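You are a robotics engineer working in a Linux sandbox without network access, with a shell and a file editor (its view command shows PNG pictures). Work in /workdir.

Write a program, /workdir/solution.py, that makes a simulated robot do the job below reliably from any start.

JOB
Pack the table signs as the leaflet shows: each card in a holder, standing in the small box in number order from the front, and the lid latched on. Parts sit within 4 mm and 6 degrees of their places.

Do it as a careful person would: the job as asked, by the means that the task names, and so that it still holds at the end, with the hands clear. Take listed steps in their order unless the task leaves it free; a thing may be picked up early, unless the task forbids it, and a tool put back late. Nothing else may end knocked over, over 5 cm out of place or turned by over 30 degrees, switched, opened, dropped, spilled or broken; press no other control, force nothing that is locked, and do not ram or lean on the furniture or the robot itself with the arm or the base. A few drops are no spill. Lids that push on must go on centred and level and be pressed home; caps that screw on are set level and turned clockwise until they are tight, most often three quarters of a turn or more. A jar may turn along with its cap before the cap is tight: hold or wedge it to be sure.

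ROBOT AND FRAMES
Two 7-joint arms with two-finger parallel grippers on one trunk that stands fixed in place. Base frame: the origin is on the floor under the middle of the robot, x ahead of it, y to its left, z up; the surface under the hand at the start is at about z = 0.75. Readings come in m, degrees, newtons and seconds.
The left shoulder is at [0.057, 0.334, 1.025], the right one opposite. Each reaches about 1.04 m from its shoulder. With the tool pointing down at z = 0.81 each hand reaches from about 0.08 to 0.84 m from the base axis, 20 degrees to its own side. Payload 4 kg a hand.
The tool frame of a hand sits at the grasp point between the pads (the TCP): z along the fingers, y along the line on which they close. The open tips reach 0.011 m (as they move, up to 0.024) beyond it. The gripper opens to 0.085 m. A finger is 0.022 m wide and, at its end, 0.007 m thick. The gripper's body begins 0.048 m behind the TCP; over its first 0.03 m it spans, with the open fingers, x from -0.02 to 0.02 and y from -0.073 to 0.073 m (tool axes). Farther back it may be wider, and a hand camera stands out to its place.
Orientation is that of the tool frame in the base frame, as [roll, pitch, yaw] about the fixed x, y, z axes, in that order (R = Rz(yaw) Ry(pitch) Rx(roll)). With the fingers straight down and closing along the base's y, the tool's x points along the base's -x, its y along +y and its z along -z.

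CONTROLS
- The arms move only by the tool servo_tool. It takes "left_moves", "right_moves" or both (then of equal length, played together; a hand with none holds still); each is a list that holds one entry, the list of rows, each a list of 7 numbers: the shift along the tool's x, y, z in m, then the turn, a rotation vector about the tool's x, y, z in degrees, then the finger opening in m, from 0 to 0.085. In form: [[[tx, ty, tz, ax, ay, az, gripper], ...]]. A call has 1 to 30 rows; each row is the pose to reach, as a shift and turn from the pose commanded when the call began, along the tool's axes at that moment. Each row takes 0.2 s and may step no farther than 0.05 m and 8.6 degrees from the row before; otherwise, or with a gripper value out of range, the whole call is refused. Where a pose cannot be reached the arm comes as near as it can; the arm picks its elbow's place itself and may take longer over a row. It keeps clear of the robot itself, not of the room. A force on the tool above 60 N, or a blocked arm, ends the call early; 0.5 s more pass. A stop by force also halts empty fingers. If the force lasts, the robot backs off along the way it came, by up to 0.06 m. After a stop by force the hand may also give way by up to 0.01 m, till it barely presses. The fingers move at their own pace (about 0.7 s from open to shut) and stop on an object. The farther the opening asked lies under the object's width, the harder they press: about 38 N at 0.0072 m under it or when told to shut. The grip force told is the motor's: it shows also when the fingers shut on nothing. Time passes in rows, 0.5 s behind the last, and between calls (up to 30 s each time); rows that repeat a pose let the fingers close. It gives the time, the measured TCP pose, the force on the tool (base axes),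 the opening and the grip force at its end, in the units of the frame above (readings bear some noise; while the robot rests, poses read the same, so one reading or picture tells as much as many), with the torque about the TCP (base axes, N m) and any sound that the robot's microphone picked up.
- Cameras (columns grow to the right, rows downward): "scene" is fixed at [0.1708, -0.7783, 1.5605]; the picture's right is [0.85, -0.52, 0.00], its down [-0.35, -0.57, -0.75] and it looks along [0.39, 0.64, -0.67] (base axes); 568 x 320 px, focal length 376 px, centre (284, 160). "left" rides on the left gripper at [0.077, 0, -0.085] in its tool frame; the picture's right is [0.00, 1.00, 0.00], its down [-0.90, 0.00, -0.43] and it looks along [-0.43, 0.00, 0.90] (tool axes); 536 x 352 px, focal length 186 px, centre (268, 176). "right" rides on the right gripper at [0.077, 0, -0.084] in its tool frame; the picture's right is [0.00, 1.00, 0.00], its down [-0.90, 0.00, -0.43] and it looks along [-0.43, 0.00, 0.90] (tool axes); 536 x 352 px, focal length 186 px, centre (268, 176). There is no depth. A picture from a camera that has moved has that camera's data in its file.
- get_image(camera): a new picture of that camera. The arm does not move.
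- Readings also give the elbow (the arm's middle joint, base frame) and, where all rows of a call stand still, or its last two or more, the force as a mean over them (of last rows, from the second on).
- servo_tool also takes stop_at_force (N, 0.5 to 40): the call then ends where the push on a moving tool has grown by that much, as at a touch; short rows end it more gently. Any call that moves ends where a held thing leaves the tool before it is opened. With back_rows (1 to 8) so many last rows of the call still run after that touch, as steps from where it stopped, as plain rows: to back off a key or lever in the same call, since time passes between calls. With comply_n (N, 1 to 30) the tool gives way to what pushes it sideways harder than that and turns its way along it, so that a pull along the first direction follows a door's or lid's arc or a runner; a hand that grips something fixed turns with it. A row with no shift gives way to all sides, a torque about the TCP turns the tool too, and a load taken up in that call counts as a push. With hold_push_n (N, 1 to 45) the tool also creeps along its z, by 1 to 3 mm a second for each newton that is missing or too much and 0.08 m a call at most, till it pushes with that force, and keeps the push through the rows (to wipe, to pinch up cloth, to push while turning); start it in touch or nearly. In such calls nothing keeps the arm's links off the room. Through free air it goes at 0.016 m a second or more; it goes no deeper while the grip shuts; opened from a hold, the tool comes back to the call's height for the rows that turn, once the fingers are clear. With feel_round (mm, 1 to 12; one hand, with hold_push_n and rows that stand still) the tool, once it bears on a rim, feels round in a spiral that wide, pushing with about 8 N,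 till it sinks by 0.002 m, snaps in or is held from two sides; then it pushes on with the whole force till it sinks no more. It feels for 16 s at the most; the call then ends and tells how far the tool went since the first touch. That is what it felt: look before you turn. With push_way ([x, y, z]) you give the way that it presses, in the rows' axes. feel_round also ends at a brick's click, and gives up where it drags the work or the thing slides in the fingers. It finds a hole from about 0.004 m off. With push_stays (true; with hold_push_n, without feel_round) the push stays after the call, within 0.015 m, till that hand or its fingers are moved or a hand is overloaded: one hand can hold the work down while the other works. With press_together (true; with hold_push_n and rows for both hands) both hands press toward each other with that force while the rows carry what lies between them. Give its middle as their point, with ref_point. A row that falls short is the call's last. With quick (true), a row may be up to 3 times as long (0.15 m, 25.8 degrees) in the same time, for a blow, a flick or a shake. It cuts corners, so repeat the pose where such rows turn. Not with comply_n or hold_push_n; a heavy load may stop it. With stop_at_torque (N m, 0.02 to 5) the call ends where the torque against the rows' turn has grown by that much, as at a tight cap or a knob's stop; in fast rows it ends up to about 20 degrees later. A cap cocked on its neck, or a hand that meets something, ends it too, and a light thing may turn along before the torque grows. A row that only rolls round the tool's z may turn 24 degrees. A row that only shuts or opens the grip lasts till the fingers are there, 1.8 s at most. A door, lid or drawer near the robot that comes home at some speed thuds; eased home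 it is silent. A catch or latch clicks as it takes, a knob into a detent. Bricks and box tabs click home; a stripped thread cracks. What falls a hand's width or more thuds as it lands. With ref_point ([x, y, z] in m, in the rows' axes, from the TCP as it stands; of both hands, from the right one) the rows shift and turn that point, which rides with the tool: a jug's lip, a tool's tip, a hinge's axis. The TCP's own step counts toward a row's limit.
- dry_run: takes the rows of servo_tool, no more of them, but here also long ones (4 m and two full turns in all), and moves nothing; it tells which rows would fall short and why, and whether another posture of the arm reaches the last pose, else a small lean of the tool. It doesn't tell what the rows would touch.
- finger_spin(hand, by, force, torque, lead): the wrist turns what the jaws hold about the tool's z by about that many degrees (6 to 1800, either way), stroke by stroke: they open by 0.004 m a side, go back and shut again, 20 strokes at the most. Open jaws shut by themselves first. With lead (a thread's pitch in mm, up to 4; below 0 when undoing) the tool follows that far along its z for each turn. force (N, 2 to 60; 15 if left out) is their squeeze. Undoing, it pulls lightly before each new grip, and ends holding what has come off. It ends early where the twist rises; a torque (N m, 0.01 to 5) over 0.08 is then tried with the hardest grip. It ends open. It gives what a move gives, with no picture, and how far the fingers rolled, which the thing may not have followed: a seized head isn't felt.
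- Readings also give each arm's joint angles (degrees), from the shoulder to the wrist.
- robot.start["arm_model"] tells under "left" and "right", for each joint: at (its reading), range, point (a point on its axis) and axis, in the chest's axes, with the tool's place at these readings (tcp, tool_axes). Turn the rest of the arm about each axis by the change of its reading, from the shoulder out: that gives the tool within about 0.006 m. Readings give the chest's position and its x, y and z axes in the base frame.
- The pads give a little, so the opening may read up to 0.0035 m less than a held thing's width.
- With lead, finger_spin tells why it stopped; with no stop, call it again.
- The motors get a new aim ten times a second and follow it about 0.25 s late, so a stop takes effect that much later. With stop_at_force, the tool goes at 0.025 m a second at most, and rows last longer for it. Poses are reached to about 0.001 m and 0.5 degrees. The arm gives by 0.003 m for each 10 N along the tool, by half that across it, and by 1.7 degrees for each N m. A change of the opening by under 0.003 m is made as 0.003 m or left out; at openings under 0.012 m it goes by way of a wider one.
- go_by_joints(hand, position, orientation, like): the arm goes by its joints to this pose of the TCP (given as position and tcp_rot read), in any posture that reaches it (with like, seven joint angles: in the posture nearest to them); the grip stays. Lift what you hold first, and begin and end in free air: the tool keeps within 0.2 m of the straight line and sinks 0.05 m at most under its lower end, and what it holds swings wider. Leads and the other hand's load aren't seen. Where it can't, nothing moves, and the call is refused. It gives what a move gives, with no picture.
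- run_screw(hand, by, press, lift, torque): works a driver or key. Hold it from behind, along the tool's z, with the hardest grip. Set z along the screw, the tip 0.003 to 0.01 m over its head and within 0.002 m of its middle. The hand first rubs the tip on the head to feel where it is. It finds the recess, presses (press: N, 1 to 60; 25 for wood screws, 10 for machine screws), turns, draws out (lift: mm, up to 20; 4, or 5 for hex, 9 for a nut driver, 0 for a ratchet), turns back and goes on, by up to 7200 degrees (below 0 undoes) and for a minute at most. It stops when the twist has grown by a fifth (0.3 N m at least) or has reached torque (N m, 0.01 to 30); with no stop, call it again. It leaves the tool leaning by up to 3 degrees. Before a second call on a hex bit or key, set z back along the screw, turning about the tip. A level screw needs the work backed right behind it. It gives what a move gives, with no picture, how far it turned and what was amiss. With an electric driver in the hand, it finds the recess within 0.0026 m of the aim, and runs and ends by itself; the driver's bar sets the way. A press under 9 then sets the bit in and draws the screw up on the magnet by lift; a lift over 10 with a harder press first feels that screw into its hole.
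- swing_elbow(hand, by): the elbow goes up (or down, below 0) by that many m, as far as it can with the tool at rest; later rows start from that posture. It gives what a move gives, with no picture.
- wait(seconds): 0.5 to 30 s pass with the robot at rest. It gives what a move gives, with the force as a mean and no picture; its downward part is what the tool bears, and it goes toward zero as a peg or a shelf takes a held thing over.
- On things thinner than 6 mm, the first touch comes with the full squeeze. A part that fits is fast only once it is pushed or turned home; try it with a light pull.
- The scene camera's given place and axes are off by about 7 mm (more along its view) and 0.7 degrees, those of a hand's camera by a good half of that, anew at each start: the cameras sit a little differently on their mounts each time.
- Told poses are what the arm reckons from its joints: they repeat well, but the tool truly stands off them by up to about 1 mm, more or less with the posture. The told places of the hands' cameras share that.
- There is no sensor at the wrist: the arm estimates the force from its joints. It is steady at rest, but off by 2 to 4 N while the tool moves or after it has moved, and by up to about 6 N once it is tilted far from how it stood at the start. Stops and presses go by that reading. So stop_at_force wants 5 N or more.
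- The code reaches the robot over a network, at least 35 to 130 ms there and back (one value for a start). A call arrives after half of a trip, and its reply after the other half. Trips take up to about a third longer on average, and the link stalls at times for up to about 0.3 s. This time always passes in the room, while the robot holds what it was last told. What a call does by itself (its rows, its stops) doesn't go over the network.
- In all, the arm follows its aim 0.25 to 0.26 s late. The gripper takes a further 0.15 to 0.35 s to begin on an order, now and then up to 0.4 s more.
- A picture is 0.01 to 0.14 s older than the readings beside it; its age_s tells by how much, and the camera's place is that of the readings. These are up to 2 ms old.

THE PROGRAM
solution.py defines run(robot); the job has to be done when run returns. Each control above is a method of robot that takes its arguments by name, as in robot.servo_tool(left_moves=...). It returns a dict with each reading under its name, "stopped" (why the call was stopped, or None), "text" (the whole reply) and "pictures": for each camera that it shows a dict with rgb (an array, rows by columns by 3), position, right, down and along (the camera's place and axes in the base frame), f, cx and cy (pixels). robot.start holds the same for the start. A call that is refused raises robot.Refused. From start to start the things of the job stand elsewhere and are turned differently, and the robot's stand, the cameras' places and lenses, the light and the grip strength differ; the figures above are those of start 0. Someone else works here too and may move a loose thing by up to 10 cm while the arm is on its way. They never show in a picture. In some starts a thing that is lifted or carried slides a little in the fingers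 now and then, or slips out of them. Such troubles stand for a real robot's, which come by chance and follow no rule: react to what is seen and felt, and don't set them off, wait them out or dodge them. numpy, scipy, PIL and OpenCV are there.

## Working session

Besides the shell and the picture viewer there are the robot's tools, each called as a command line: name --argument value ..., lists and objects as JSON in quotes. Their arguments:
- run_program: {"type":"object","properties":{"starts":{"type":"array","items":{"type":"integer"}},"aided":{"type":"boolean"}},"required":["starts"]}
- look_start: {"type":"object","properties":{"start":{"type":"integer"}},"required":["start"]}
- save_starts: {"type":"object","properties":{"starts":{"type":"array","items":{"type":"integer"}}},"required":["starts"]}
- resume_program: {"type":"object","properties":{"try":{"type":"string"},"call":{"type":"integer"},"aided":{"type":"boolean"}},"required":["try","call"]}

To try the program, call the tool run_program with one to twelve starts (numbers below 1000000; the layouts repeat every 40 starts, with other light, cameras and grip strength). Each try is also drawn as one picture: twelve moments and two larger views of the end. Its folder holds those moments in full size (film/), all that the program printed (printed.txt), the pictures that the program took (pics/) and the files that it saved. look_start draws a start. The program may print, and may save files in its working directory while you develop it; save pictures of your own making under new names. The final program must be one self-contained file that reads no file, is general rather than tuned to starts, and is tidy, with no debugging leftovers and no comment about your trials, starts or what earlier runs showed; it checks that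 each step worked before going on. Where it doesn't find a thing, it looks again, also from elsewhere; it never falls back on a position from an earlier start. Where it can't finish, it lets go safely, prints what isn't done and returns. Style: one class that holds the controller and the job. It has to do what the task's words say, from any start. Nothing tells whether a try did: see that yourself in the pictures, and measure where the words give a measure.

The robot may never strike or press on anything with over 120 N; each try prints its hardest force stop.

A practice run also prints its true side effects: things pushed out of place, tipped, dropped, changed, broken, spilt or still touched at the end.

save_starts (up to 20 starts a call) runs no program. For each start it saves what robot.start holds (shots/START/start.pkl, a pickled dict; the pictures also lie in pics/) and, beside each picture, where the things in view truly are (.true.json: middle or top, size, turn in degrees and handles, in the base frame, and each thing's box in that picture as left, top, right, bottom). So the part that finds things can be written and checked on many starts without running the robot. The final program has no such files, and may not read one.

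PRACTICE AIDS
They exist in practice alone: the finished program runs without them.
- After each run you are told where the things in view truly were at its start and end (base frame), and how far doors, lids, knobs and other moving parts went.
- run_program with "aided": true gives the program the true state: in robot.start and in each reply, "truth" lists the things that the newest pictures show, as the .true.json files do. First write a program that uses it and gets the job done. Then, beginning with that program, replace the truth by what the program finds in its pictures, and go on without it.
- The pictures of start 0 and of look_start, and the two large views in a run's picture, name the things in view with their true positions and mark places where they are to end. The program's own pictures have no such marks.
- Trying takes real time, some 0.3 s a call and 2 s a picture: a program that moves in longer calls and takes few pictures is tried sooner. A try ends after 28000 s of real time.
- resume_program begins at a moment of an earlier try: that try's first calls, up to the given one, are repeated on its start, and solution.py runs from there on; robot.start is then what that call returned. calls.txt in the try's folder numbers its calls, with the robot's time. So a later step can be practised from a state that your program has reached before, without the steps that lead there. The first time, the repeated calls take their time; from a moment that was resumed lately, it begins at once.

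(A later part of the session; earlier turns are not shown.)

run_program --starts '[192,193,194,195,196,197,198,199,201,202,203,204]' --aided true

```text
start 192: the program ran to its end; ended at 532 s after 306 calls; force stops 0; side effects: none; picture: runs/112_start192/film.png
truly, at the start (base frame, m): small clear box middle [0.555, -0.037, 0.797], turned -86.0 degrees; lid with the black handle middle [0.578, -0.308, 0.769], turned 173.0 degrees; acrylic sign holder middle [0.478, 0.188, 0.781], turned -99.0 degrees; red table card middle [0.549, 0.372, 0.791], turned -21.0 degrees; acrylic sign holder middle [0.545, 0.188, 0.781], turned -91.0 degrees; yellow table card middle [0.527, 0.316, 0.791], turned -21.0 degrees; acrylic sign holder middle [0.617, 0.178, 0.781], turned -93.0 degrees; green table card middle [0.559, 0.4, 0.791], turned -21.0 degrees; acrylic sign holder middle [0.765, 0.123, 0.781], turned -65.0 degrees; blue table card middle [0.536, 0.34, 0.791], turned -21.0 degrees; right latch of the small box middle [0.563, -0.151, 0.81], turned to 158.0 degrees (shut 0.0, open 158.0); left latch of the small box middle [0.546, 0.076, 0.81], turned to 158.0 degrees (shut 0.0, open 158.0); card rack middle [0.542, 0.356, 0.76], turned -21.0 degrees; marker pack middle [0.515, 0.485, 0.759], turned -3.0 degrees; red timer middle [0.665, 0.485, 0.759], turned -95.0 degrees; table sign leaflet middle [0.806, -0.191, 0.895], turned -88.0 degrees
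truly, at the end (base frame, m): small clear box middle [0.554, -0.037, 0.797], turned -85.0 degrees; lid with the black handle middle [0.554, -0.036, 0.85], turned -85.0 degrees; acrylic sign holder middle [0.534, -0.04, 0.785], turned -86.0 degrees; red table card middle [0.493, -0.041, 0.793], turned -86.0 degrees; acrylic sign holder middle [0.615, -0.033, 0.785], turned -86.0 degrees; yellow table card middle [0.534, -0.04, 0.793], turned -86.0 degrees; acrylic sign holder middle [0.493, -0.041, 0.785], turned -86.0 degrees; green table card middle [0.574, -0.037, 0.793], turned -85.0 degrees; acrylic sign holder middle [0.574, -0.037, 0.785], turned -85.0 degrees; blue table card middle [0.615, -0.032, 0.793], turned -86.0 degrees; brown kit box inner wall middle [0.59, 0.581, 0.751], turned to -0.0 degrees (shut 90.0, open 0.0); brown kit box wall top middle [0.59, 0.61, 0.751], turned to -0.0 degrees (shut 90.0, open 0.0); brown kit box front wall middle [0.59, 0.64, 0.751], turned to -0.0 degrees (shut 90.0, open 0.0); red timer middle [0.665, 0.485, 0.759], turned -95.0 degrees; brown kit box left side middle [0.467, 0.763, 0.751], turned to 0.0 degrees (shut 90.0, open 0.0); right latch of the small box middle [0.563, -0.144, 0.84], turned to -0.0 degrees (shut 0.0, open 158.0)
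truly, parts that move: right latch of the small box turns from 0 (shut) to 158 (open) degrees: 158 at the start, -0 to 158 on the way, -0 at the end; left latch of the small box turns from 0 (shut) to 158 (open) degrees: 158 at the start, -0 to 158 on the way, -0 at the end; brown kit box inner wall turns from 90 (shut) to 0 (open) degrees: -0 at the start, -0 to -0 on the way, -0 at the end; brown kit box left front ear turns from 90 (shut) to 0 (open) degrees: -0 at the start, -0 to -0 on the way, -0 at the end; brown kit box wall top turns from 90 (shut) to 0 (open) degrees: -0 at the start, -0 to -0 on the way, -0 at the end; brown kit box front wall turns from 90 (shut) to 0 (open) degrees: -0 at the start, -0 to -0 on the way, -0 at the end; brown kit box left side turns from 90 (shut) to 0 (open) degrees: 0 at the start, 0 to 0 on the way, 0 at the end
  (call 8, picture 0)
  (call 102, picture 25)
The signs are packed and latched in.
t 531.8 calls 306 pictures 86

start 193: the program ran to its end; ended at 553 s after 309 calls; force stops 0; side effects: none; picture: runs/112_start193/film.png
truly, at the start (base frame, m): small clear box middle [0.611, -0.219, 0.797], turned -93.0 degrees; lid with the black handle middle [0.612, -0.531, 0.769], turned -156.0 degrees; acrylic sign holder middle [0.515, 0.075, 0.781], turned -95.0 degrees; red table card middle [0.673, 0.228, 0.791], turned -12.0 degrees; acrylic sign holder middle [0.604, 0.015, 0.781], turned -86.0 degrees; yellow table card middle [0.661, 0.17, 0.791], turned -12.0 degrees; acrylic sign holder middle [0.68, 0.023, 0.781], turned -92.0 degrees; green table card middle [0.68, 0.258, 0.791], turned -12.0 degrees; acrylic sign holder middle [0.784, -0.007, 0.781], turned 105.0 degrees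; blue table card middle [0.666, 0.195, 0.791], turned -12.0 degrees; right latch of the small box middle [0.604, -0.333, 0.81], turned to 158.0 degrees (shut 0.0, open 158.0); left latch of the small box middle [0.617, -0.106, 0.81], turned to 158.0 degrees (shut 0.0, open 158.0); table sign leaflet middle [0.846, -0.358, 0.895], turned -92.0 degrees; marker pack middle [0.565, 0.335, 0.759], turned -3.0 degrees; card rack middle [0.67, 0.212, 0.76], turned -12.0 degrees
truly, at the end (base frame, m): small clear box middle [0.611, -0.22, 0.797], turned -94.0 degrees; lid with the black handle middle [0.611, -0.219, 0.85], turned -94.0 degrees; acrylic sign holder middle [0.591, -0.217, 0.785], turned -94.0 degrees; red table card middle [0.549, -0.216, 0.793], turned -93.0 degrees; acrylic sign holder middle [0.672, -0.224, 0.785], turned -94.0 degrees; yellow table card middle [0.591, -0.217, 0.793], turned -94.0 degrees; acrylic sign holder middle [0.55, -0.217, 0.785], turned -93.0 degrees; green table card middle [0.631, -0.221, 0.793], turned -94.0 degrees; acrylic sign holder middle [0.631, -0.22, 0.785], turned 86.0 degrees; blue table card middle [0.672, -0.224, 0.793], turned -94.0 degrees; brown kit box left front ear middle [0.517, 0.491, 0.751], turned to -0.0 degrees (shut 90.0, open 0.0); right latch of the small box middle [0.604, -0.327, 0.84], turned to -0.0 degrees (shut 0.0, open 158.0); brown kit box left side middle [0.517, 0.613, 0.751], turned to 0.0 degrees (shut 90.0, open 0.0); marker pack middle [0.565, 0.335, 0.759], turned -3.0 degrees; brown kit box front wall middle [0.64, 0.49, 0.751], turned to -0.0 degrees (shut 90.0, open 0.0); brown kit box wall top middle [0.64, 0.46, 0.751], turned to -0.0 degrees (shut 90.0, open 0.0)
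truly, parts that move: right latch of the small box turns from 0 (shut) to 158 (open) degrees: 158 at the start, -0 to 158 on the way, -0 at the end; left latch of the small box turns from 0 (shut) to 158 (open) degrees: 158 at the start, -0 to 158 on the way, -0 at the end; brown kit box inner wall turns from 90 (shut) to 0 (open) degrees: -0 at the start, -0 to -0 on the way, -0 at the end; brown kit box left front ear turns from 90 (shut) to 0 (open) degrees: -0 at the start, -0 to -0 on the way, -0 at the end; brown kit box wall top turns from 90 (shut) to 0 (open) degrees: -0 at the start, -0 to -0 on the way, -0 at the end; brown kit box front wall turns from 90 (shut) to 0 (open) degrees: -0 at the start, -0 to -0 on the way, -0 at the end; brown kit box left side turns from 90 (shut) to 0 (open) degrees: 0 at the start, 0 to 0 on the way, 0 at the end; brown kit box left back ear turns from 90 (shut) to 0 (open) degrees: 0 at the start, 0 to 0 on the way, 0 at the end
  (call 8, picture 0)
Trouble: something is in the way of the right hand.
  (call 26, picture 7)
  MISS release left [-10.3   1.2  18.4  -0.8  -3.6  -0.8] [570.8  12.8 967.6  -0.1  -9.9 -89.9] [ 20.  43. -17.  63.   6.  73.  55.] call 141
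The signs are packed and latched in.
t 553.2 calls 309 pictures 84

start 194: the program ran to its end; ended at 528 s after 296 calls; force stops 1, the hardest at 60 N; side effects: none; picture: runs/112_start194/film.png
truly, at the start (base frame, m): small clear box middle [0.544, -0.094, 0.797], turned -88.0 degrees; lid with the black handle middle [0.512, -0.381, 0.769], turned -13.0 degrees; acrylic sign holder middle [0.392, 0.064, 0.781], turned -88.0 degrees; red table card middle [0.516, 0.333, 0.791], turned 9.0 degrees; acrylic sign holder middle [0.484, 0.125, 0.781], turned -73.0 degrees; yellow table card middle [0.526, 0.274, 0.791], turned 9.0 degrees; acrylic sign holder middle [0.562, 0.148, 0.781], turned -86.0 degrees; green table card middle [0.511, 0.362, 0.791], turned 9.0 degrees; acrylic sign holder middle [0.666, 0.157, 0.781], turned -114.0 degrees; blue table card middle [0.521, 0.299, 0.791], turned 9.0 degrees; left latch of the small box middle [0.54, 0.02, 0.81], turned to 158.0 degrees (shut 0.0, open 158.0); right latch of the small box middle [0.547, -0.207, 0.81], turned to 158.0 degrees (shut 0.0, open 158.0); card rack middle [0.519, 0.316, 0.76], turned 9.0 degrees; marker pack middle [0.465, 0.435, 0.759], turned -3.0 degrees; red timer middle [0.615, 0.435, 0.759], turned -95.0 degrees; table sign leaflet middle [0.752, -0.275, 0.895], turned -87.0 degrees
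truly, at the end (base frame, m): small clear box middle [0.548, -0.096, 0.797], turned -88.0 degrees; lid with the black handle middle [0.547, -0.095, 0.85], turned 91.0 degrees; acrylic sign holder middle [0.569, -0.093, 0.785], turned -88.0 degrees; red table card middle [0.487, -0.097, 0.793], turned -88.0 degrees; acrylic sign holder middle [0.609, -0.092, 0.785], turned -87.0 degrees; yellow table card middle [0.528, -0.096, 0.793], turned -88.0 degrees; acrylic sign holder middle [0.487, -0.097, 0.785], turned -88.0 degrees; green table card middle [0.569, -0.094, 0.793], turned -88.0 degrees; acrylic sign holder middle [0.528, -0.096, 0.785], turned -88.0 degrees; blue table card middle [0.609, -0.092, 0.793], turned -87.0 degrees; marker pack middle [0.465, 0.435, 0.759], turned -3.0 degrees; brown kit box front wall middle [0.54, 0.59, 0.751], turned to -0.0 degrees (shut 90.0, open 0.0); card rack middle [0.518, 0.32, 0.76], turned 9.0 degrees; right latch of the small box middle [0.551, -0.203, 0.84], turned to -0.0 degrees (shut 0.0, open 158.0); brown kit box right front ear middle [0.663, 0.591, 0.751], turned to -0.0 degrees (shut 90.0, open 0.0); brown kit box middle [0.54, 0.713, 0.751], turned 0.0 degrees
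truly, parts that move: left latch of the small box turns from 0 (shut) to 158 (open) degrees: 158 at the start, -0 to 158 on the way, -0 at the end; right latch of the small box turns from 0 (shut) to 158 (open) degrees: 158 at the start, -0 to 158 on the way, -0 at the end; brown kit box inner wall turns from 90 (shut) to 0 (open) degrees: -0 at the start, -0 to -0 on the way, -0 at the end; brown kit box left front ear turns from 90 (shut) to 0 (open) degrees: -0 at the start, -0 to -0 on the way, -0 at the end; brown kit box wall top turns from 90 (shut) to 0 (open) degrees: -0 at the start, -0 to -0 on the way, -0 at the end; brown kit box front wall turns from 90 (shut) to 0 (open) degrees: -0 at the start, -0 to -0 on the way, -0 at the end; brown kit box left side turns from 90 (shut) to 0 (open) degrees: 0 at the start, 0 to 0 on the way, 0 at the end; brown kit box right front ear turns from 90 (shut) to 0 (open) degrees: -0 at the start, -0 to -0 on the way, -0 at the end
  (call 8, picture 0)
  rescue [-158.9  161.6   -9.8] [ 89.7  -9.4 -85.2] right [406.   69.6 770.1  -0.3  -9.4 -85.2] call 85 picture 23
Trouble: something is in the way of the right hand.
  (call 91, picture 24)
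  MISS lid_seated right [ 2.8 -1.1  2.4  0.2  0.5 -0.2] [ 552.4 -284.5  910.    -0.4  -48.2   90.6] [-52.  62. -63.  87.   4.  60.  94.] call 284
The signs are packed and latched in.
t 527.5 calls 296 pictures 85

start 195: the program ran to its end; ended at 457 s after 272 calls; force stops 0; side effects: none; picture: runs/112_start195/film.png
truly, at the start (base frame, m): small clear box middle [0.588, -0.179, 0.797], turned -92.0 degrees; lid with the black handle middle [0.556, -0.438, 0.769], turned 104.0 degrees; acrylic sign holder middle [0.471, 0.083, 0.781], turned -98.0 degrees; red table card middle [0.664, 0.275, 0.791], turned -14.0 degrees; acrylic sign holder middle [0.552, 0.097, 0.781], turned -85.0 degrees; yellow table card middle [0.649, 0.216, 0.791], turned -14.0 degrees; acrylic sign holder middle [0.619, 0.094, 0.781], turned -93.0 degrees; green table card middle [0.671, 0.304, 0.791], turned -14.0 degrees; acrylic sign holder middle [0.752, 0.006, 0.781], turned -103.0 degrees; blue table card middle [0.656, 0.242, 0.791], turned -14.0 degrees; right latch of the small box middle [0.585, -0.292, 0.81], turned to 158.0 degrees (shut 0.0, open 158.0); left latch of the small box middle [0.591, -0.065, 0.81], turned to 158.0 degrees (shut 0.0, open 158.0); marker pack middle [0.515, 0.385, 0.759], turned -3.0 degrees; card rack middle [0.66, 0.258, 0.76], turned -14.0 degrees
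truly, at the end (base frame, m): small clear box middle [0.589, -0.181, 0.797], turned -92.0 degrees; lid with the black handle middle [0.589, -0.183, 0.85], turned 88.0 degrees; acrylic sign holder middle [0.569, -0.181, 0.785], turned -92.0 degrees; red table card middle [0.528, -0.18, 0.793], turned -92.0 degrees; acrylic sign holder middle [0.651, -0.183, 0.785], turned -91.0 degrees; yellow table card middle [0.569, -0.181, 0.793], turned -92.0 degrees; acrylic sign holder middle [0.528, -0.179, 0.785], turned -92.0 degrees; green table card middle [0.609, -0.183, 0.793], turned -92.0 degrees; acrylic sign holder middle [0.609, -0.182, 0.785], turned -92.0 degrees; blue table card middle [0.651, -0.183, 0.793], turned -91.0 degrees; brown kit box left front ear middle [0.467, 0.541, 0.751], turned to -0.0 degrees (shut 90.0, open 0.0); marker pack middle [0.515, 0.385, 0.759], turned -3.0 degrees; brown kit box inner wall middle [0.59, 0.481, 0.751], turned to -0.0 degrees (shut 90.0, open 0.0); brown kit box wall top middle [0.59, 0.51, 0.751], turned to -0.0 degrees (shut 90.0, open 0.0); right latch of the small box middle [0.586, -0.288, 0.84], turned to 0.0 degrees (shut 0.0, open 158.0); brown kit box front wall middle [0.59, 0.54, 0.751], turned to -0.0 degrees (shut 90.0, open 0.0)
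truly, parts that move: right latch of the small box turns from 0 (shut) to 158 (open) degrees: 158 at the start, -0 to 158 on the way, 0 at the end; left latch of the small box turns from 0 (shut) to 158 (open) degrees: 158 at the start, -0 to 158 on the way, 0 at the end; brown kit box inner wall turns from 90 (shut) to 0 (open) degrees: -0 at the start, -0 to -0 on the way, -0 at the end; brown kit box left front ear turns from 90 (shut) to 0 (open) degrees: -0 at the start, -0 to -0 on the way, -0 at the end; brown kit box wall top turns from 90 (shut) to 0 (open) degrees: -0 at the start, -0 to -0 on the way, -0 at the end; brown kit box front wall turns from 90 (shut) to 0 (open) degrees: -0 at the start, -0 to -0 on the way, -0 at the end; brown kit box left side turns from 90 (shut) to 0 (open) degrees: 0 at the start, 0 to 0 on the way, 0 at the end; brown kit box right front ear turns from 90 (shut) to 0 (open) degrees: -0 at the start, -0 to -0 on the way, -0 at the end
  (call 8, picture 0)
The signs are packed and latched in.
t 457.1 calls 272 pictures 76

start 196: the program ran to its end; ended at 479 s after 272 calls; force stops 0; side effects: none; picture: runs/112_start196/film.png
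truly, at the start (base frame, m): small clear box middle [0.615, -0.119, 0.797], turned -92.0 degrees; lid with the black handle middle [0.614, -0.414, 0.769], turned -71.0 degrees; acrylic sign holder middle [0.524, 0.085, 0.781], turned -86.0 degrees; red table card middle [0.591, 0.28, 0.791], turned -21.0 degrees; acrylic sign holder middle [0.587, 0.086, 0.781], turned -95.0 degrees; yellow table card middle [0.569, 0.224, 0.791], turned -21.0 degrees; acrylic sign holder middle [0.674, 0.087, 0.781], turned -93.0 degrees; green table card middle [0.602, 0.308, 0.791], turned -21.0 degrees; acrylic sign holder middle [0.845, 0.062, 0.781], turned -74.0 degrees; blue table card middle [0.579, 0.249, 0.791], turned -21.0 degrees; right latch of the small box middle [0.611, -0.233, 0.81], turned to 158.0 degrees (shut 0.0, open 158.0); left latch of the small box middle [0.619, -0.006, 0.81], turned to 158.0 degrees (shut 0.0, open 158.0); card rack middle [0.585, 0.264, 0.76], turned -21.0 degrees; marker pack middle [0.565, 0.385, 0.759], turned -3.0 degrees
truly, at the end (base frame, m): small clear box middle [0.616, -0.119, 0.797], turned -92.0 degrees; lid with the black handle middle [0.617, -0.12, 0.85], turned -92.0 degrees; acrylic sign holder middle [0.595, -0.118, 0.785], turned -91.0 degrees; red table card middle [0.554, -0.117, 0.793], turned -91.0 degrees; acrylic sign holder middle [0.677, -0.121, 0.785], turned -92.0 degrees; yellow table card middle [0.595, -0.119, 0.793], turned -91.0 degrees; acrylic sign holder middle [0.555, -0.117, 0.785], turned -92.0 degrees; green table card middle [0.635, -0.12, 0.793], turned -92.0 degrees; acrylic sign holder middle [0.635, -0.119, 0.785], turned -92.0 degrees; blue table card middle [0.677, -0.122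, 0.793], turned -92.0 degrees; brown kit box left front ear middle [0.517, 0.541, 0.751], turned to -0.0 degrees (shut 90.0, open 0.0); marker pack middle [0.565, 0.385, 0.759], turned -3.0 degrees; brown kit box left side middle [0.517, 0.663, 0.751], turned to 0.0 degrees (shut 90.0, open 0.0); brown kit box inner wall middle [0.64, 0.481, 0.751], turned to -0.0 degrees (shut 90.0, open 0.0); brown kit box front wall middle [0.64, 0.54, 0.751], turned to -0.0 degrees (shut 90.0, open 0.0); right latch of the small box middle [0.613, -0.226, 0.84], turned to 0.0 degrees (shut 0.0, open 158.0)
truly, parts that move: right latch of the small box turns from 0 (shut) to 158 (open) degrees: 158 at the start, -0 to 158 on the way, 0 at the end; left latch of the small box turns from 0 (shut) to 158 (open) degrees: 158 at the start, -0 to 158 on the way, 0 at the end; brown kit box inner wall turns from 90 (shut) to 0 (open) degrees: -0 at the start, -0 to -0 on the way, -0 at the end; brown kit box left front ear turns from 90 (shut) to 0 (open) degrees: -0 at the start, -0 to -0 on the way, -0 at the end; brown kit box left side turns from 90 (shut) to 0 (open) degrees: 0 at the start, 0 to 0 on the way, 0 at the end; brown kit box wall top turns from 90 (shut) to 0 (open) degrees: -0 at the start, -0 to -0 on the way, -0 at the end; brown kit box front wall turns from 90 (shut) to 0 (open) degrees: -0 at the start, -0 to -0 on the way, -0 at the end
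  (call 8, picture 0)
The signs are packed and latched in.
t 478.7 calls 272 pictures 76

start 197: the program ran to its end; ended at 813 s after 458 calls; force stops 0; side effects: none; picture: runs/112_start197/film.png
truly, at the start (base frame, m): small clear box middle [0.565, -0.124, 0.797], turned -87.0 degrees; lid with the black handle middle [0.565, -0.387, 0.769], turned 92.0 degrees; acrylic sign holder middle [0.442, 0.151, 0.781], turned -92.0 degrees; red table card middle [0.7, 0.333, 0.791], turned 12.0 degrees; acrylic sign holder middle [0.523, 0.122, 0.781], turned -106.0 degrees; yellow table card middle [0.713, 0.274, 0.791], turned 12.0 degrees; acrylic sign holder middle [0.618, 0.143, 0.781], turned -99.0 degrees; green table card middle [0.694, 0.362, 0.791], turned 12.0 degrees; acrylic sign holder middle [0.813, 0.009, 0.781], turned -99.0 degrees; blue table card middle [0.707, 0.3, 0.791], turned 12.0 degrees; right latch of the small box middle [0.57, -0.238, 0.81], turned to 158.0 degrees (shut 0.0, open 158.0); left latch of the small box middle [0.559, -0.011, 0.81], turned to 158.0 degrees (shut 0.0, open 158.0); table sign leaflet middle [0.794, -0.305, 0.895], turned -89.0 degrees; brown kit box left front ear middle [0.467, 0.591, 0.751], turned to -0.0 degrees (shut 90.0, open 0.0); brown kit box left side middle [0.467, 0.713, 0.751], turned to 0.0 degrees (shut 90.0, open 0.0); marker pack middle [0.515, 0.435, 0.759], turned -3.0 degrees
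truly, at the end (base frame, m): small clear box middle [0.554, -0.116, 0.797], turned -85.0 degrees; lid with the black handle middle [0.555, -0.116, 0.85], turned 96.0 degrees; acrylic sign holder middle [0.533, -0.119, 0.785], turned -86.0 degrees; red table card middle [0.492, -0.121, 0.793], turned -85.0 degrees; acrylic sign holder middle [0.614, -0.112, 0.785], turned -85.0 degrees; yellow table card middle [0.533, -0.118, 0.793], turned -86.0 degrees; acrylic sign holder middle [0.493, -0.122, 0.785], turned -85.0 degrees; green table card middle [0.574, -0.115, 0.793], turned -86.0 degrees; acrylic sign holder middle [0.574, -0.115, 0.785], turned -86.0 degrees; blue table card middle [0.614, -0.111, 0.793], turned 95.0 degrees; marker pack middle [0.515, 0.435, 0.759], turned -3.0 degrees; brown kit box inner wall middle [0.59, 0.531, 0.751], turned to -0.0 degrees (shut 90.0, open 0.0); brown kit box front wall middle [0.59, 0.59, 0.751], turned to -0.0 degrees (shut 90.0, open 0.0); right latch of the small box middle [0.562, -0.223, 0.84], turned to 0.0 degrees (shut 0.0, open 158.0); red timer middle [0.665, 0.435, 0.759], turned -95.0 degrees; brown kit box right front ear middle [0.713, 0.591, 0.751], turned to -0.0 degrees (shut 90.0, open 0.0)
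truly, parts that move: right latch of the small box turns from 0 (shut) to 158 (open) degrees: 158 at the start, -0 to 158 on the way, 0 at the end; left latch of the small box turns from 0 (shut) to 158 (open) degrees: 158 at the start, -0 to 158 on the way, -0 at the end; brown kit box left front ear turns from 90 (shut) to 0 (open) degrees: -0 at the start, -0 to -0 on the way, -0 at the end; brown kit box left side turns from 90 (shut) to 0 (open) degrees: 0 at the start, 0 to 0 on the way, 0 at the end; brown kit box inner wall turns from 90 (shut) to 0 (open) degrees: -0 at the start, -0 to -0 on the way, -0 at the end; brown kit box wall top turns from 90 (shut) to 0 (open) degrees: -0 at the start, -0 to -0 on the way, -0 at the end; brown kit box front wall turns from 90 (shut) to 0 (open) degrees: -0 at the start, -0 to -0 on the way, -0 at the end; brown kit box right front ear turns from 90 (shut) to 0 (open) degrees: -0 at the start, -0 to -0 on the way, -0 at the end
  (call 9, picture 0)
  high touch seat 7.4 call 35
  MISS put_aside right [ 4.1 -3.2  5.1  0.4  0.1 -0.3] [ 605.4 -115.2  930.   -10.4   -0.1   94.1] [  6.  41. -32.  78.  29.  60.  51.] call 39
  (call 49, picture 11)
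  thud enter_bay call 75
Trouble: the right hand lost what it held.
  (call 75, picture 21)
  high touch put_aside 20.7 call 163
  (call 171, picture 47)
  thud insert_card call 287
Trouble: the left hand lost what it held.
  (call 287, picture 82)
The signs are packed and latched in.
t 812.9 calls 458 pictures 122

start 198: the program ran to its end; ended at 749 s after 385 calls; force stops 0; side effects: none; picture: runs/112_start198/film.png
truly, at the start (base frame, m): small clear box middle [0.51, -0.161, 0.797], turned -86.0 degrees; lid with the black handle middle [0.51, -0.432, 0.769], turned -178.0 degrees; acrylic sign holder middle [0.404, 0.055, 0.781], turned -92.0 degrees; red table card middle [0.613, 0.282, 0.791], turned -11.0 degrees; acrylic sign holder middle [0.466, 0.103, 0.781], turned -86.0 degrees; yellow table card middle [0.601, 0.223, 0.791], turned -11.0 degrees; acrylic sign holder middle [0.548, 0.055, 0.781], turned 98.0 degrees; green table card middle [0.618, 0.312, 0.791], turned -11.0 degrees; acrylic sign holder middle [0.696, 0.017, 0.781], turned -125.0 degrees; blue table card middle [0.606, 0.249, 0.791], turned -11.0 degrees; right latch of the small box middle [0.518, -0.274, 0.81], turned to 158.0 degrees (shut 0.0, open 158.0); left latch of the small box middle [0.501, -0.048, 0.81], turned to 158.0 degrees (shut 0.0, open 158.0); table sign leaflet middle [0.747, -0.349, 0.895], turned -94.0 degrees; card rack middle [0.609, 0.266, 0.76], turned -11.0 degrees; marker pack middle [0.465, 0.385, 0.759], turned -3.0 degrees
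truly, at the end (base frame, m): small clear box middle [0.511, -0.163, 0.797], turned -86.0 degrees; lid with the black handle middle [0.511, -0.163, 0.85], turned -86.0 degrees; acrylic sign holder middle [0.49, -0.163, 0.785], turned -86.0 degrees; red table card middle [0.449, -0.167, 0.793], turned -86.0 degrees; acrylic sign holder middle [0.449, -0.167, 0.785], turned -86.0 degrees; yellow table card middle [0.491, -0.164, 0.793], turned -86.0 degrees; acrylic sign holder middle [0.572, -0.159, 0.785], turned 94.0 degrees; green table card middle [0.53, -0.161, 0.793], turned -86.0 degrees; acrylic sign holder middle [0.531, -0.161, 0.785], turned -86.0 degrees; blue table card middle [0.572, -0.159, 0.793], turned -86.0 degrees; brown kit box left front ear middle [0.417, 0.541, 0.751], turned to -0.0 degrees (shut 90.0, open 0.0); marker pack middle [0.465, 0.385, 0.759], turned -3.0 degrees; brown kit box inner wall middle [0.54, 0.481, 0.751], turned to -0.0 degrees (shut 90.0, open 0.0); brown kit box front wall middle [0.54, 0.54, 0.751], turned to -0.0 degrees (shut 90.0, open 0.0); right latch of the small box middle [0.518, -0.27, 0.84], turned to -0.0 degrees (shut 0.0, open 158.0); brown kit box left side middle [0.417, 0.663, 0.751], turned to 0.0 degrees (shut 90.0, open 0.0)
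truly, parts that move: right latch of the small box turns from 0 (shut) to 158 (open) degrees: 158 at the start, -0 to 158 on the way, -0 at the end; left latch of the small box turns from 0 (shut) to 158 (open) degrees: 158 at the start, -0 to 158 on the way, 0 at the end; brown kit box inner wall turns from 90 (shut) to 0 (open) degrees: -0 at the start, -0 to -0 on the way, -0 at the end; brown kit box left front ear turns from 90 (shut) to 0 (open) degrees: -0 at the start, -0 to -0 on the way, -0 at the end; brown kit box wall top turns from 90 (shut) to 0 (open) degrees: -0 at the start, -0 to -0 on the way, -0 at the end; brown kit box front wall turns from 90 (shut) to 0 (open) degrees: -0 at the start, -0 to -0 on the way, -0 at the end; brown kit box right front ear turns from 90 (shut) to 0 (open) degrees: -0 at the start, -0 to -0 on the way, -0 at the end; brown kit box left side turns from 90 (shut) to 0 (open) degrees: 0 at the start, 0 to 0 on the way, 0 at the end
  (call 8, picture 0)
  rescue [-93.3 221.9  30.6] [-6.8 -0.1 88.3] right [396.4  52.9 816.   -6.8  -0.1  88.3] call 65 picture 18
  (call 81, picture 21)
  (call 283, picture 81)
  (call 313, picture 90)
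The signs are packed and latched in.
t 748.7 calls 385 pictures 114

start 199: the program ran to its end; ended at 1067 s after 426 calls; force stops 0; side effects: none; picture: runs/112_start199/film.png
truly, at the start (base frame, m): small clear box middle [0.552, -0.149, 0.797], turned -76.0 degrees; lid with the black handle middle [0.548, -0.449, 0.769], turned -84.0 degrees; acrylic sign holder middle [0.47, 0.087, 0.781], turned -103.0 degrees; red table card middle [0.616, 0.278, 0.791], turned 1.0 degrees; acrylic sign holder middle [0.541, 0.088, 0.781], turned -90.0 degrees; yellow table card middle [0.617, 0.218, 0.791], turned 1.0 degrees; acrylic sign holder middle [0.619, 0.085, 0.781], turned -103.0 degrees; green table card middle [0.615, 0.308, 0.791], turned 1.0 degrees; acrylic sign holder middle [0.763, -0.017, 0.781], turned -71.0 degrees; blue table card middle [0.616, 0.244, 0.791], turned 1.0 degrees; left latch of the small box middle [0.524, -0.039, 0.81], turned to 158.0 degrees (shut 0.0, open 158.0); right latch of the small box middle [0.58, -0.259, 0.81], turned to 158.0 degrees (shut 0.0, open 158.0); marker pack middle [0.515, 0.385, 0.759], turned -3.0 degrees; card rack middle [0.616, 0.261, 0.76], turned 1.0 degrees
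truly, at the end (base frame, m): small clear box middle [0.552, -0.149, 0.797], turned -76.0 degrees; lid with the black handle middle [0.667, -0.13, 0.855], turned -95.0 degrees; acrylic sign holder middle [0.532, -0.153, 0.785], turned -76.0 degrees; red table card middle [0.493, -0.162, 0.793], turned -76.0 degrees; acrylic sign holder middle [0.611, -0.133, 0.785], turned -76.0 degrees; yellow table card middle [0.532, -0.152, 0.793], turned -76.0 degrees; acrylic sign holder middle [0.493, -0.162, 0.785], turned -76.0 degrees; green table card middle [0.571, -0.142, 0.793], turned -76.0 degrees; acrylic sign holder middle [0.572, -0.143, 0.785], turned -76.0 degrees; blue table card middle [0.611, -0.133, 0.793], turned -76.0 degrees; brown kit box left front ear middle [0.467, 0.541, 0.751], turned to -0.0 degrees (shut 90.0, open 0.0); marker pack middle [0.515, 0.385, 0.759], turned -3.0 degrees; brown kit box inner wall middle [0.59, 0.481, 0.751], turned to -0.0 degrees (shut 90.0, open 0.0); brown kit box wall top middle [0.59, 0.51, 0.751], turned to -0.0 degrees (shut 90.0, open 0.0); brown kit box front wall middle [0.59, 0.54, 0.751], turned to -0.0 degrees (shut 90.0, open 0.0); brown kit box left side middle [0.467, 0.663, 0.751], turned to 0.0 degrees (shut 90.0, open 0.0)
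truly, parts that move: left latch of the small box turns from 0 (shut) to 158 (open) degrees: 158 at the start, -0 to 158 on the way, -0 at the end; right latch of the small box turns from 0 (shut) to 158 (open) degrees: 158 at the start, -0 to 158 on the way, -0 at the end; brown kit box inner wall turns from 90 (shut) to 0 (open) degrees: -0 at the start, -0 to -0 on the way, -0 at the end; brown kit box left front ear turns from 90 (shut) to 0 (open) degrees: -0 at the start, -0 to -0 on the way, -0 at the end; brown kit box wall top turns from 90 (shut) to 0 (open) degrees: -0 at the start, -0 to -0 on the way, -0 at the end; brown kit box front wall turns from 90 (shut) to 0 (open) degrees: -0 at the start, -0 to -0 on the way, -0 at the end; brown kit box left side turns from 90 (shut) to 0 (open) degrees: 0 at the start, 0 to 0 on the way, 0 at the end; brown kit box right front ear turns from 90 (shut) to 0 (open) degrees: -0 at the start, -0 to -0 on the way, -0 at the end
  (call 8, picture 0)
Trouble: the lid does not sit on the box.
  (call 262, picture 74)
Trouble: the lid does not sit on the box.
  (call 275, picture 80)
Trouble: the lid is not to be seen.
  (call 288, picture 86)
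Trouble: something is in the way of the right hand.
  (call 306, picture 93)
Trouble: something is in the way of the right hand.
  (call 324, picture 100)
Trouble: the lid is not to be seen.
  (call 337, picture 106)
Trouble: the lid is not to be seen.
  (call 350, picture 112)
Trouble: the lid is not to be seen.
  (call 363, picture 118)
Trouble: the lid is not to be seen.
  (call 376, picture 124)
Trouble: something is in the way of the right hand.
  (call 394, picture 131)
Trouble: something is in the way of the right hand.
  (call 412, picture 138)
Trouble: the lid is not to be seen.
Not done: the lid lies askew, nor what comes after that.
t 1066.9 calls 426 pictures 144

start 201: the program ran to its end; ended at 844 s after 433 calls; force stops 1, the hardest at 60 N; side effects: none; picture: runs/112_start201/film.png
truly, at the start (base frame, m): small clear box middle [0.675, -0.17, 0.797], turned -94.0 degrees; lid with the black handle middle [0.662, -0.463, 0.769], turned 3.0 degrees; acrylic sign holder middle [0.552, 0.058, 0.781], turned -83.0 degrees; red table card middle [0.621, 0.24, 0.791], turned 7.0 degrees; acrylic sign holder middle [0.623, 0.065, 0.781], turned -93.0 degrees; yellow table card middle [0.629, 0.18, 0.791], turned 7.0 degrees; acrylic sign holder middle [0.698, 0.048, 0.781], turned -97.0 degrees; green table card middle [0.617, 0.27, 0.791], turned 7.0 degrees; acrylic sign holder middle [0.846, -0.012, 0.781], turned -95.0 degrees; blue table card middle [0.626, 0.206, 0.791], turned 7.0 degrees; right latch of the small box middle [0.667, -0.284, 0.81], turned to 158.0 degrees (shut 0.0, open 158.0); left latch of the small box middle [0.683, -0.057, 0.81], turned to 158.0 degrees (shut 0.0, open 158.0); card rack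 middle [0.623, 0.223, 0.76], turned 7.0 degrees; marker pack middle [0.615, 0.335, 0.759], turned -3.0 degrees
truly, at the end (base frame, m): small clear box middle [0.692, -0.17, 0.797], turned -97.0 degrees; lid with the black handle middle [0.691, -0.169, 0.85], turned 84.0 degrees; acrylic sign holder middle [0.67, -0.167, 0.785], turned -97.0 degrees; red table card middle [0.631, -0.161, 0.793], turned -97.0 degrees; acrylic sign holder middle [0.631, -0.162, 0.785], turned -97.0 degrees; yellow table card middle [0.67, -0.166, 0.793], turned -97.0 degrees; acrylic sign holder middle [0.752, -0.178, 0.785], turned -97.0 degrees; green table card middle [0.711, -0.172, 0.793], turned -97.0 degrees; acrylic sign holder middle [0.711, -0.172, 0.785], turned -97.0 degrees; blue table card middle [0.752, -0.178, 0.793], turned -97.0 degrees; right latch of the small box middle [0.679, -0.277, 0.84], turned to -0.0 degrees (shut 0.0, open 158.0); brown kit box inner wall middle [0.69, 0.431, 0.751], turned to -0.0 degrees (shut 90.0, open 0.0); card rack middle [0.623, 0.226, 0.76], turned 8.0 degrees
truly, parts that move: right latch of the small box turns from 0 (shut) to 158 (open) degrees: 158 at the start, 0 to 158 on the way, -0 at the end; left latch of the small box turns from 0 (shut) to 158 (open) degrees: 158 at the start, -0 to 158 on the way, -0 at the end; brown kit box left front ear turns from 90 (shut) to 0 (open) degrees: -0 at the start, -0 to -0 on the way, -0 at the end; brown kit box inner wall turns from 90 (shut) to 0 (open) degrees: -0 at the start, -0 to -0 on the way, -0 at the end; brown kit box wall top turns from 90 (shut) to 0 (open) degrees: -0 at the start, -0 to -0 on the way, -0 at the end; brown kit box left side turns from 90 (shut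) to 0 (open) degrees: 0 at the start, 0 to 0 on the way, 0 at the end; brown kit box front wall turns from 90 (shut) to 0 (open) degrees: -0 at the start, -0 to -0 on the way, -0 at the end
  (call 8, picture 0)
Trouble: the lid does not sit on the box.
  (call 287, picture 77)
Trouble: the lid does not sit on the box.
  (call 300, picture 83)
  (call 329, picture 92)
  MISS park left [ 0.6 -3.3  3.1 -0.4  0.1  0.3] [ 440.  490. 1010.   -0.  -10.  -30.] [-53.  16. -29.  99.  -1.  62.  55.] call 420
The signs are packed and latched in.
t 844.1 calls 433 pictures 122

start 202: the program ran to its end; ended at 474 s after 271 calls; force stops 0; side effects: none; picture: runs/112_start202/film.png
truly, at the start (base frame, m): small clear box middle [0.561, -0.097, 0.797], turned -107.0 degrees; lid with the black handle middle [0.553, -0.414, 0.769], turned -50.0 degrees; acrylic sign holder middle [0.447, 0.132, 0.781], turned -84.0 degrees; red table card middle [0.511, 0.315, 0.791], turned 5.0 degrees; acrylic sign holder middle [0.53, 0.139, 0.781], turned -89.0 degrees; yellow table card middle [0.516, 0.256, 0.791], turned 5.0 degrees; acrylic sign holder middle [0.606, 0.132, 0.781], turned -86.0 degrees; green table card middle [0.508, 0.345, 0.791], turned 5.0 degrees; acrylic sign holder middle [0.752, 0.118, 0.781], turned -86.0 degrees; blue table card middle [0.514, 0.282, 0.791], turned 5.0 degrees; card rack middle [0.512, 0.299, 0.76], turned 5.0 degrees; right latch of the small box middle [0.528, -0.205, 0.81], turned to 158.0 degrees (shut 0.0, open 158.0); marker pack middle [0.515, 0.435, 0.759], turned -3.0 degrees; left latch of the small box middle [0.595, 0.012, 0.81], turned to 158.0 degrees (shut 0.0, open 158.0); red timer middle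 [0.665, 0.435, 0.759], turned -95.0 degrees; brown kit box inner wall middle [0.59, 0.531, 0.751], turned to -0.0 degrees (shut 90.0, open 0.0)
truly, at the end (base frame, m): small clear box middle [0.563, -0.094, 0.797], turned -107.0 degrees; lid with the black handle middle [0.564, -0.093, 0.85], turned 73.0 degrees; acrylic sign holder middle [0.544, -0.088, 0.785], turned -106.0 degrees; red table card middle [0.504, -0.076, 0.793], turned -107.0 degrees; acrylic sign holder middle [0.622, -0.112, 0.785], turned -107.0 degrees; yellow table card middle [0.544, -0.088, 0.793], turned -106.0 degrees; acrylic sign holder middle [0.504, -0.077, 0.785], turned -107.0 degrees; green table card middle [0.583, -0.1, 0.793], turned -107.0 degrees; acrylic sign holder middle [0.582, -0.1, 0.785], turned -107.0 degrees; blue table card middle [0.622, -0.112, 0.793], turned -107.0 degrees; marker pack middle [0.515, 0.435, 0.759], turned -3.0 degrees; brown kit box inner wall middle [0.59, 0.531, 0.751], turned to -0.0 degrees (shut 90.0, open 0.0); brown kit box wall top middle [0.59, 0.56, 0.751], turned to -0.0 degrees (shut 90.0, open 0.0); brown kit box front wall middle [0.59, 0.59, 0.751], turned to -0.0 degrees (shut 90.0, open 0.0); card rack middle [0.512, 0.304, 0.76], turned 5.0 degrees; red timer middle [0.665, 0.435, 0.759], turned -95.0 degrees
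truly, parts that move: right latch of the small box turns from 0 (shut) to 158 (open) degrees: 158 at the start, -0 to 158 on the way, -0 at the end; left latch of the small box turns from 0 (shut) to 158 (open) degrees: 158 at the start, -0 to 158 on the way, 0 at the end; brown kit box inner wall turns from 90 (shut) to 0 (open) degrees: -0 at the start, -0 to -0 on the way, -0 at the end; brown kit box left front ear turns from 90 (shut) to 0 (open) degrees: -0 at the start, -0 to -0 on the way, -0 at the end; brown kit box wall top turns from 90 (shut) to 0 (open) degrees: -0 at the start, -0 to -0 on the way, -0 at the end; brown kit box front wall turns from 90 (shut) to 0 (open) degrees: -0 at the start, -0 to -0 on the way, -0 at the end
  (call 8, picture 0)
The signs are packed and latched in.
t 473.9 calls 271 pictures 76

start 203: the program ran to its end; ended at 594 s after 335 calls; force stops 0; side effects: none; picture: runs/112_start203/film.png
truly, at the start (base frame, m): small clear box middle [0.607, -0.134, 0.797], turned -92.0 degrees; lid with the black handle middle [0.646, -0.438, 0.769], turned 175.0 degrees; acrylic sign holder middle [0.513, 0.16, 0.781], turned 91.0 degrees; red table card middle [0.706, 0.272, 0.791], turned -7.0 degrees; acrylic sign holder middle [0.582, 0.077, 0.781], turned -91.0 degrees; yellow table card middle [0.698, 0.213, 0.791], turned -7.0 degrees; acrylic sign holder middle [0.664, 0.096, 0.781], turned -85.0 degrees; green table card middle [0.71, 0.302, 0.791], turned -7.0 degrees; acrylic sign holder middle [0.812, 0.062, 0.781], turned -73.0 degrees; blue table card middle [0.702, 0.239, 0.791], turned -7.0 degrees; right latch of the small box middle [0.603, -0.247, 0.81], turned to 158.0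 degrees (shut 0.0, open 158.0); marker pack middle [0.565, 0.385, 0.759], turned -3.0 degrees; left latch of the small box middle [0.611, -0.02, 0.81], turned to 158.0 degrees (shut 0.0, open 158.0); card rack middle [0.704, 0.255, 0.76], turned -7.0 degrees; red timer middle [0.715, 0.385, 0.759], turned -95.0 degrees; brown kit box inner wall middle [0.64, 0.481, 0.751], turned to -0.0 degrees (shut 90.0, open 0.0)
truly, at the end (base frame, m): small clear box middle [0.605, -0.134, 0.797], turned -92.0 degrees; lid with the black handle middle [0.606, -0.136, 0.85], turned -92.0 degrees; acrylic sign holder middle [0.585, -0.134, 0.785], turned 88.0 degrees; red table card middle [0.545, -0.132, 0.793], turned -93.0 degrees; acrylic sign holder middle [0.666, -0.138, 0.785], turned -93.0 degrees; yellow table card middle [0.585, -0.135, 0.793], turned -92.0 degrees; acrylic sign holder middle [0.544, -0.132, 0.785], turned -93.0 degrees; green table card middle [0.626, -0.137, 0.793], turned -92.0 degrees; acrylic sign holder middle [0.626, -0.136, 0.785], turned -92.0 degrees; blue table card middle [0.666, -0.139, 0.793], turned 87.0 degrees; brown kit box left front ear middle [0.517, 0.541, 0.751], turned to -0.0 degrees (shut 90.0, open 0.0); marker pack middle [0.565, 0.385, 0.759], turned -3.0 degrees; brown kit box left side middle [0.517, 0.663, 0.751], turned to 0.0 degrees (shut 90.0, open 0.0); brown kit box inner wall middle [0.64, 0.481, 0.751], turned to -0.0 degrees (shut 90.0, open 0.0); brown kit box wall top middle [0.64, 0.51, 0.751], turned to -0.0 degrees (shut 90.0, open 0.0); brown kit box front wall middle [0.64, 0.54, 0.751], turned to -0.0 degrees (shut 90.0, open 0.0)
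truly, parts that move: right latch of the small box turns from 0 (shut) to 158 (open) degrees: 158 at the start, -0 to 158 on the way, -0 at the end; left latch of the small box turns from 0 (shut) to 158 (open) degrees: 158 at the start, -0 to 158 on the way, -0 at the end; brown kit box inner wall turns from 90 (shut) to 0 (open) degrees: -0 at the start, -0 to -0 on the way, -0 at the end; brown kit box left front ear turns from 90 (shut) to 0 (open) degrees: -0 at the start, -0 to -0 on the way, -0 at the end; brown kit box wall top turns from 90 (shut) to 0 (open) degrees: -0 at the start, -0 to -0 on the way, -0 at the end; brown kit box left side turns from 90 (shut) to 0 (open) degrees: 0 at the start, 0 to 0 on the way, 0 at the end; brown kit box front wall turns from 90 (shut) to 0 (open) degrees: -0 at the start, -0 to -0 on the way, -0 at the end; brown kit box right front ear turns from 90 (shut) to 0 (open) degrees: -0 at the start, -0 to -0 on the way, -0 at the end
  (call 8, picture 0)
  thud measure_card call 183
Trouble: the left hand lost what it held.
  (call 183, picture 49)
The signs are packed and latched in.
t 593.6 calls 335 pictures 87

start 204: the program ran to its end; ended at 462 s after 270 calls; force stops 0; side effects: none; picture: runs/112_start204/film.png
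truly, at the start (base frame, m): small clear box middle [0.528, -0.191, 0.797], turned -93.0 degrees; lid with the black handle middle [0.487, -0.474, 0.769], turned -114.0 degrees; acrylic sign holder middle [0.425, 0.063, 0.781], turned -80.0 degrees; red table card middle [0.566, 0.236, 0.791], turned -10.0 degrees; acrylic sign holder middle [0.491, 0.057, 0.781], turned -89.0 degrees; yellow table card middle [0.556, 0.177, 0.791], turned -10.0 degrees; acrylic sign holder middle [0.561, 0.037, 0.781], turned -94.0 degrees; green table card middle [0.572, 0.266, 0.791], turned -10.0 degrees; acrylic sign holder middle [0.683, 0.02, 0.781], turned -91.0 degrees; blue table card middle [0.56, 0.203, 0.791], turned -10.0 degrees; left latch of the small box middle [0.533, -0.077, 0.81], turned to 158.0 degrees (shut 0.0, open 158.0); right latch of the small box middle [0.522, -0.304, 0.81], turned to 158.0 degrees (shut 0.0, open 158.0); card rack middle [0.563, 0.219, 0.76], turned -10.0 degrees; marker pack middle [0.465, 0.335, 0.759], turned -3.0 degrees; red timer middle [0.615, 0.335, 0.759], turned -95.0 degrees
truly, at the end (base frame, m): small clear box middle [0.529, -0.189, 0.797], turned -94.0 degrees; lid with the black handle middle [0.529, -0.188, 0.85], turned -94.0 degrees; acrylic sign holder middle [0.508, -0.188, 0.785], turned -93.0 degrees; red table card middle [0.468, -0.185, 0.793], turned -93.0 degrees; acrylic sign holder middle [0.59, -0.192, 0.785], turned -94.0 degrees; yellow table card middle [0.508, -0.187, 0.793], turned -93.0 degrees; acrylic sign holder middle [0.468, -0.186, 0.785], turned -93.0 degrees; green table card middle [0.549, -0.19, 0.793], turned -94.0 degrees; acrylic sign holder middle [0.549, -0.189, 0.785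], turned -94.0 degrees; blue table card middle [0.59, -0.191, 0.793], turned -94.0 degrees; right latch of the small box middle [0.522, -0.296, 0.84], turned to -0.0 degrees (shut 0.0, open 158.0); brown kit box front wall middle [0.54, 0.49, 0.751], turned to -0.0 degrees (shut 90.0, open 0.0); brown kit box middle [0.54, 0.613, 0.751], turned 0.0 degrees; brown kit box right front ear middle [0.663, 0.491, 0.751], turned to -0.0 degrees (shut 90.0, open 0.0); table sign leaflet middle [0.747, -0.402, 0.895], turned -91.0 degrees; brown kit box right side middle [0.663, 0.613, 0.751], turned to 0.0 degrees (shut 90.0, open 0.0)
truly, parts that move: left latch of the small box turns from 0 (shut) to 158 (open) degrees: 158 at the start, -0 to 158 on the way, -0 at the end; right latch of the small box turns from 0 (shut) to 158 (open) degrees: 158 at the start, -0 to 158 on the way, -0 at the end; brown kit box inner wall turns from 90 (shut) to 0 (open) degrees: -0 at the start, -0 to -0 on the way, -0 at the end; brown kit box wall top turns from 90 (shut) to 0 (open) degrees: -0 at the start, -0 to -0 on the way, -0 at the end; brown kit box left front ear turns from 90 (shut) to 0 (open) degrees: -0 at the start, -0 to -0 on the way, -0 at the end; brown kit box front wall turns from 90 (shut) to 0 (open) degrees: -0 at the start, -0 to -0 on the way, -0 at the end; brown kit box left side turns from 90 (shut) to 0 (open) degrees: 0 at the start, 0 to 0 on the way, 0 at the end; brown kit box right front ear turns from 90 (shut) to 0 (open) degrees: -0 at the start, -0 to -0 on the way, -0 at the end
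  (call 8, picture 0)
The signs are packed and latched in.
t 461.6 calls 270 pictures 76
```

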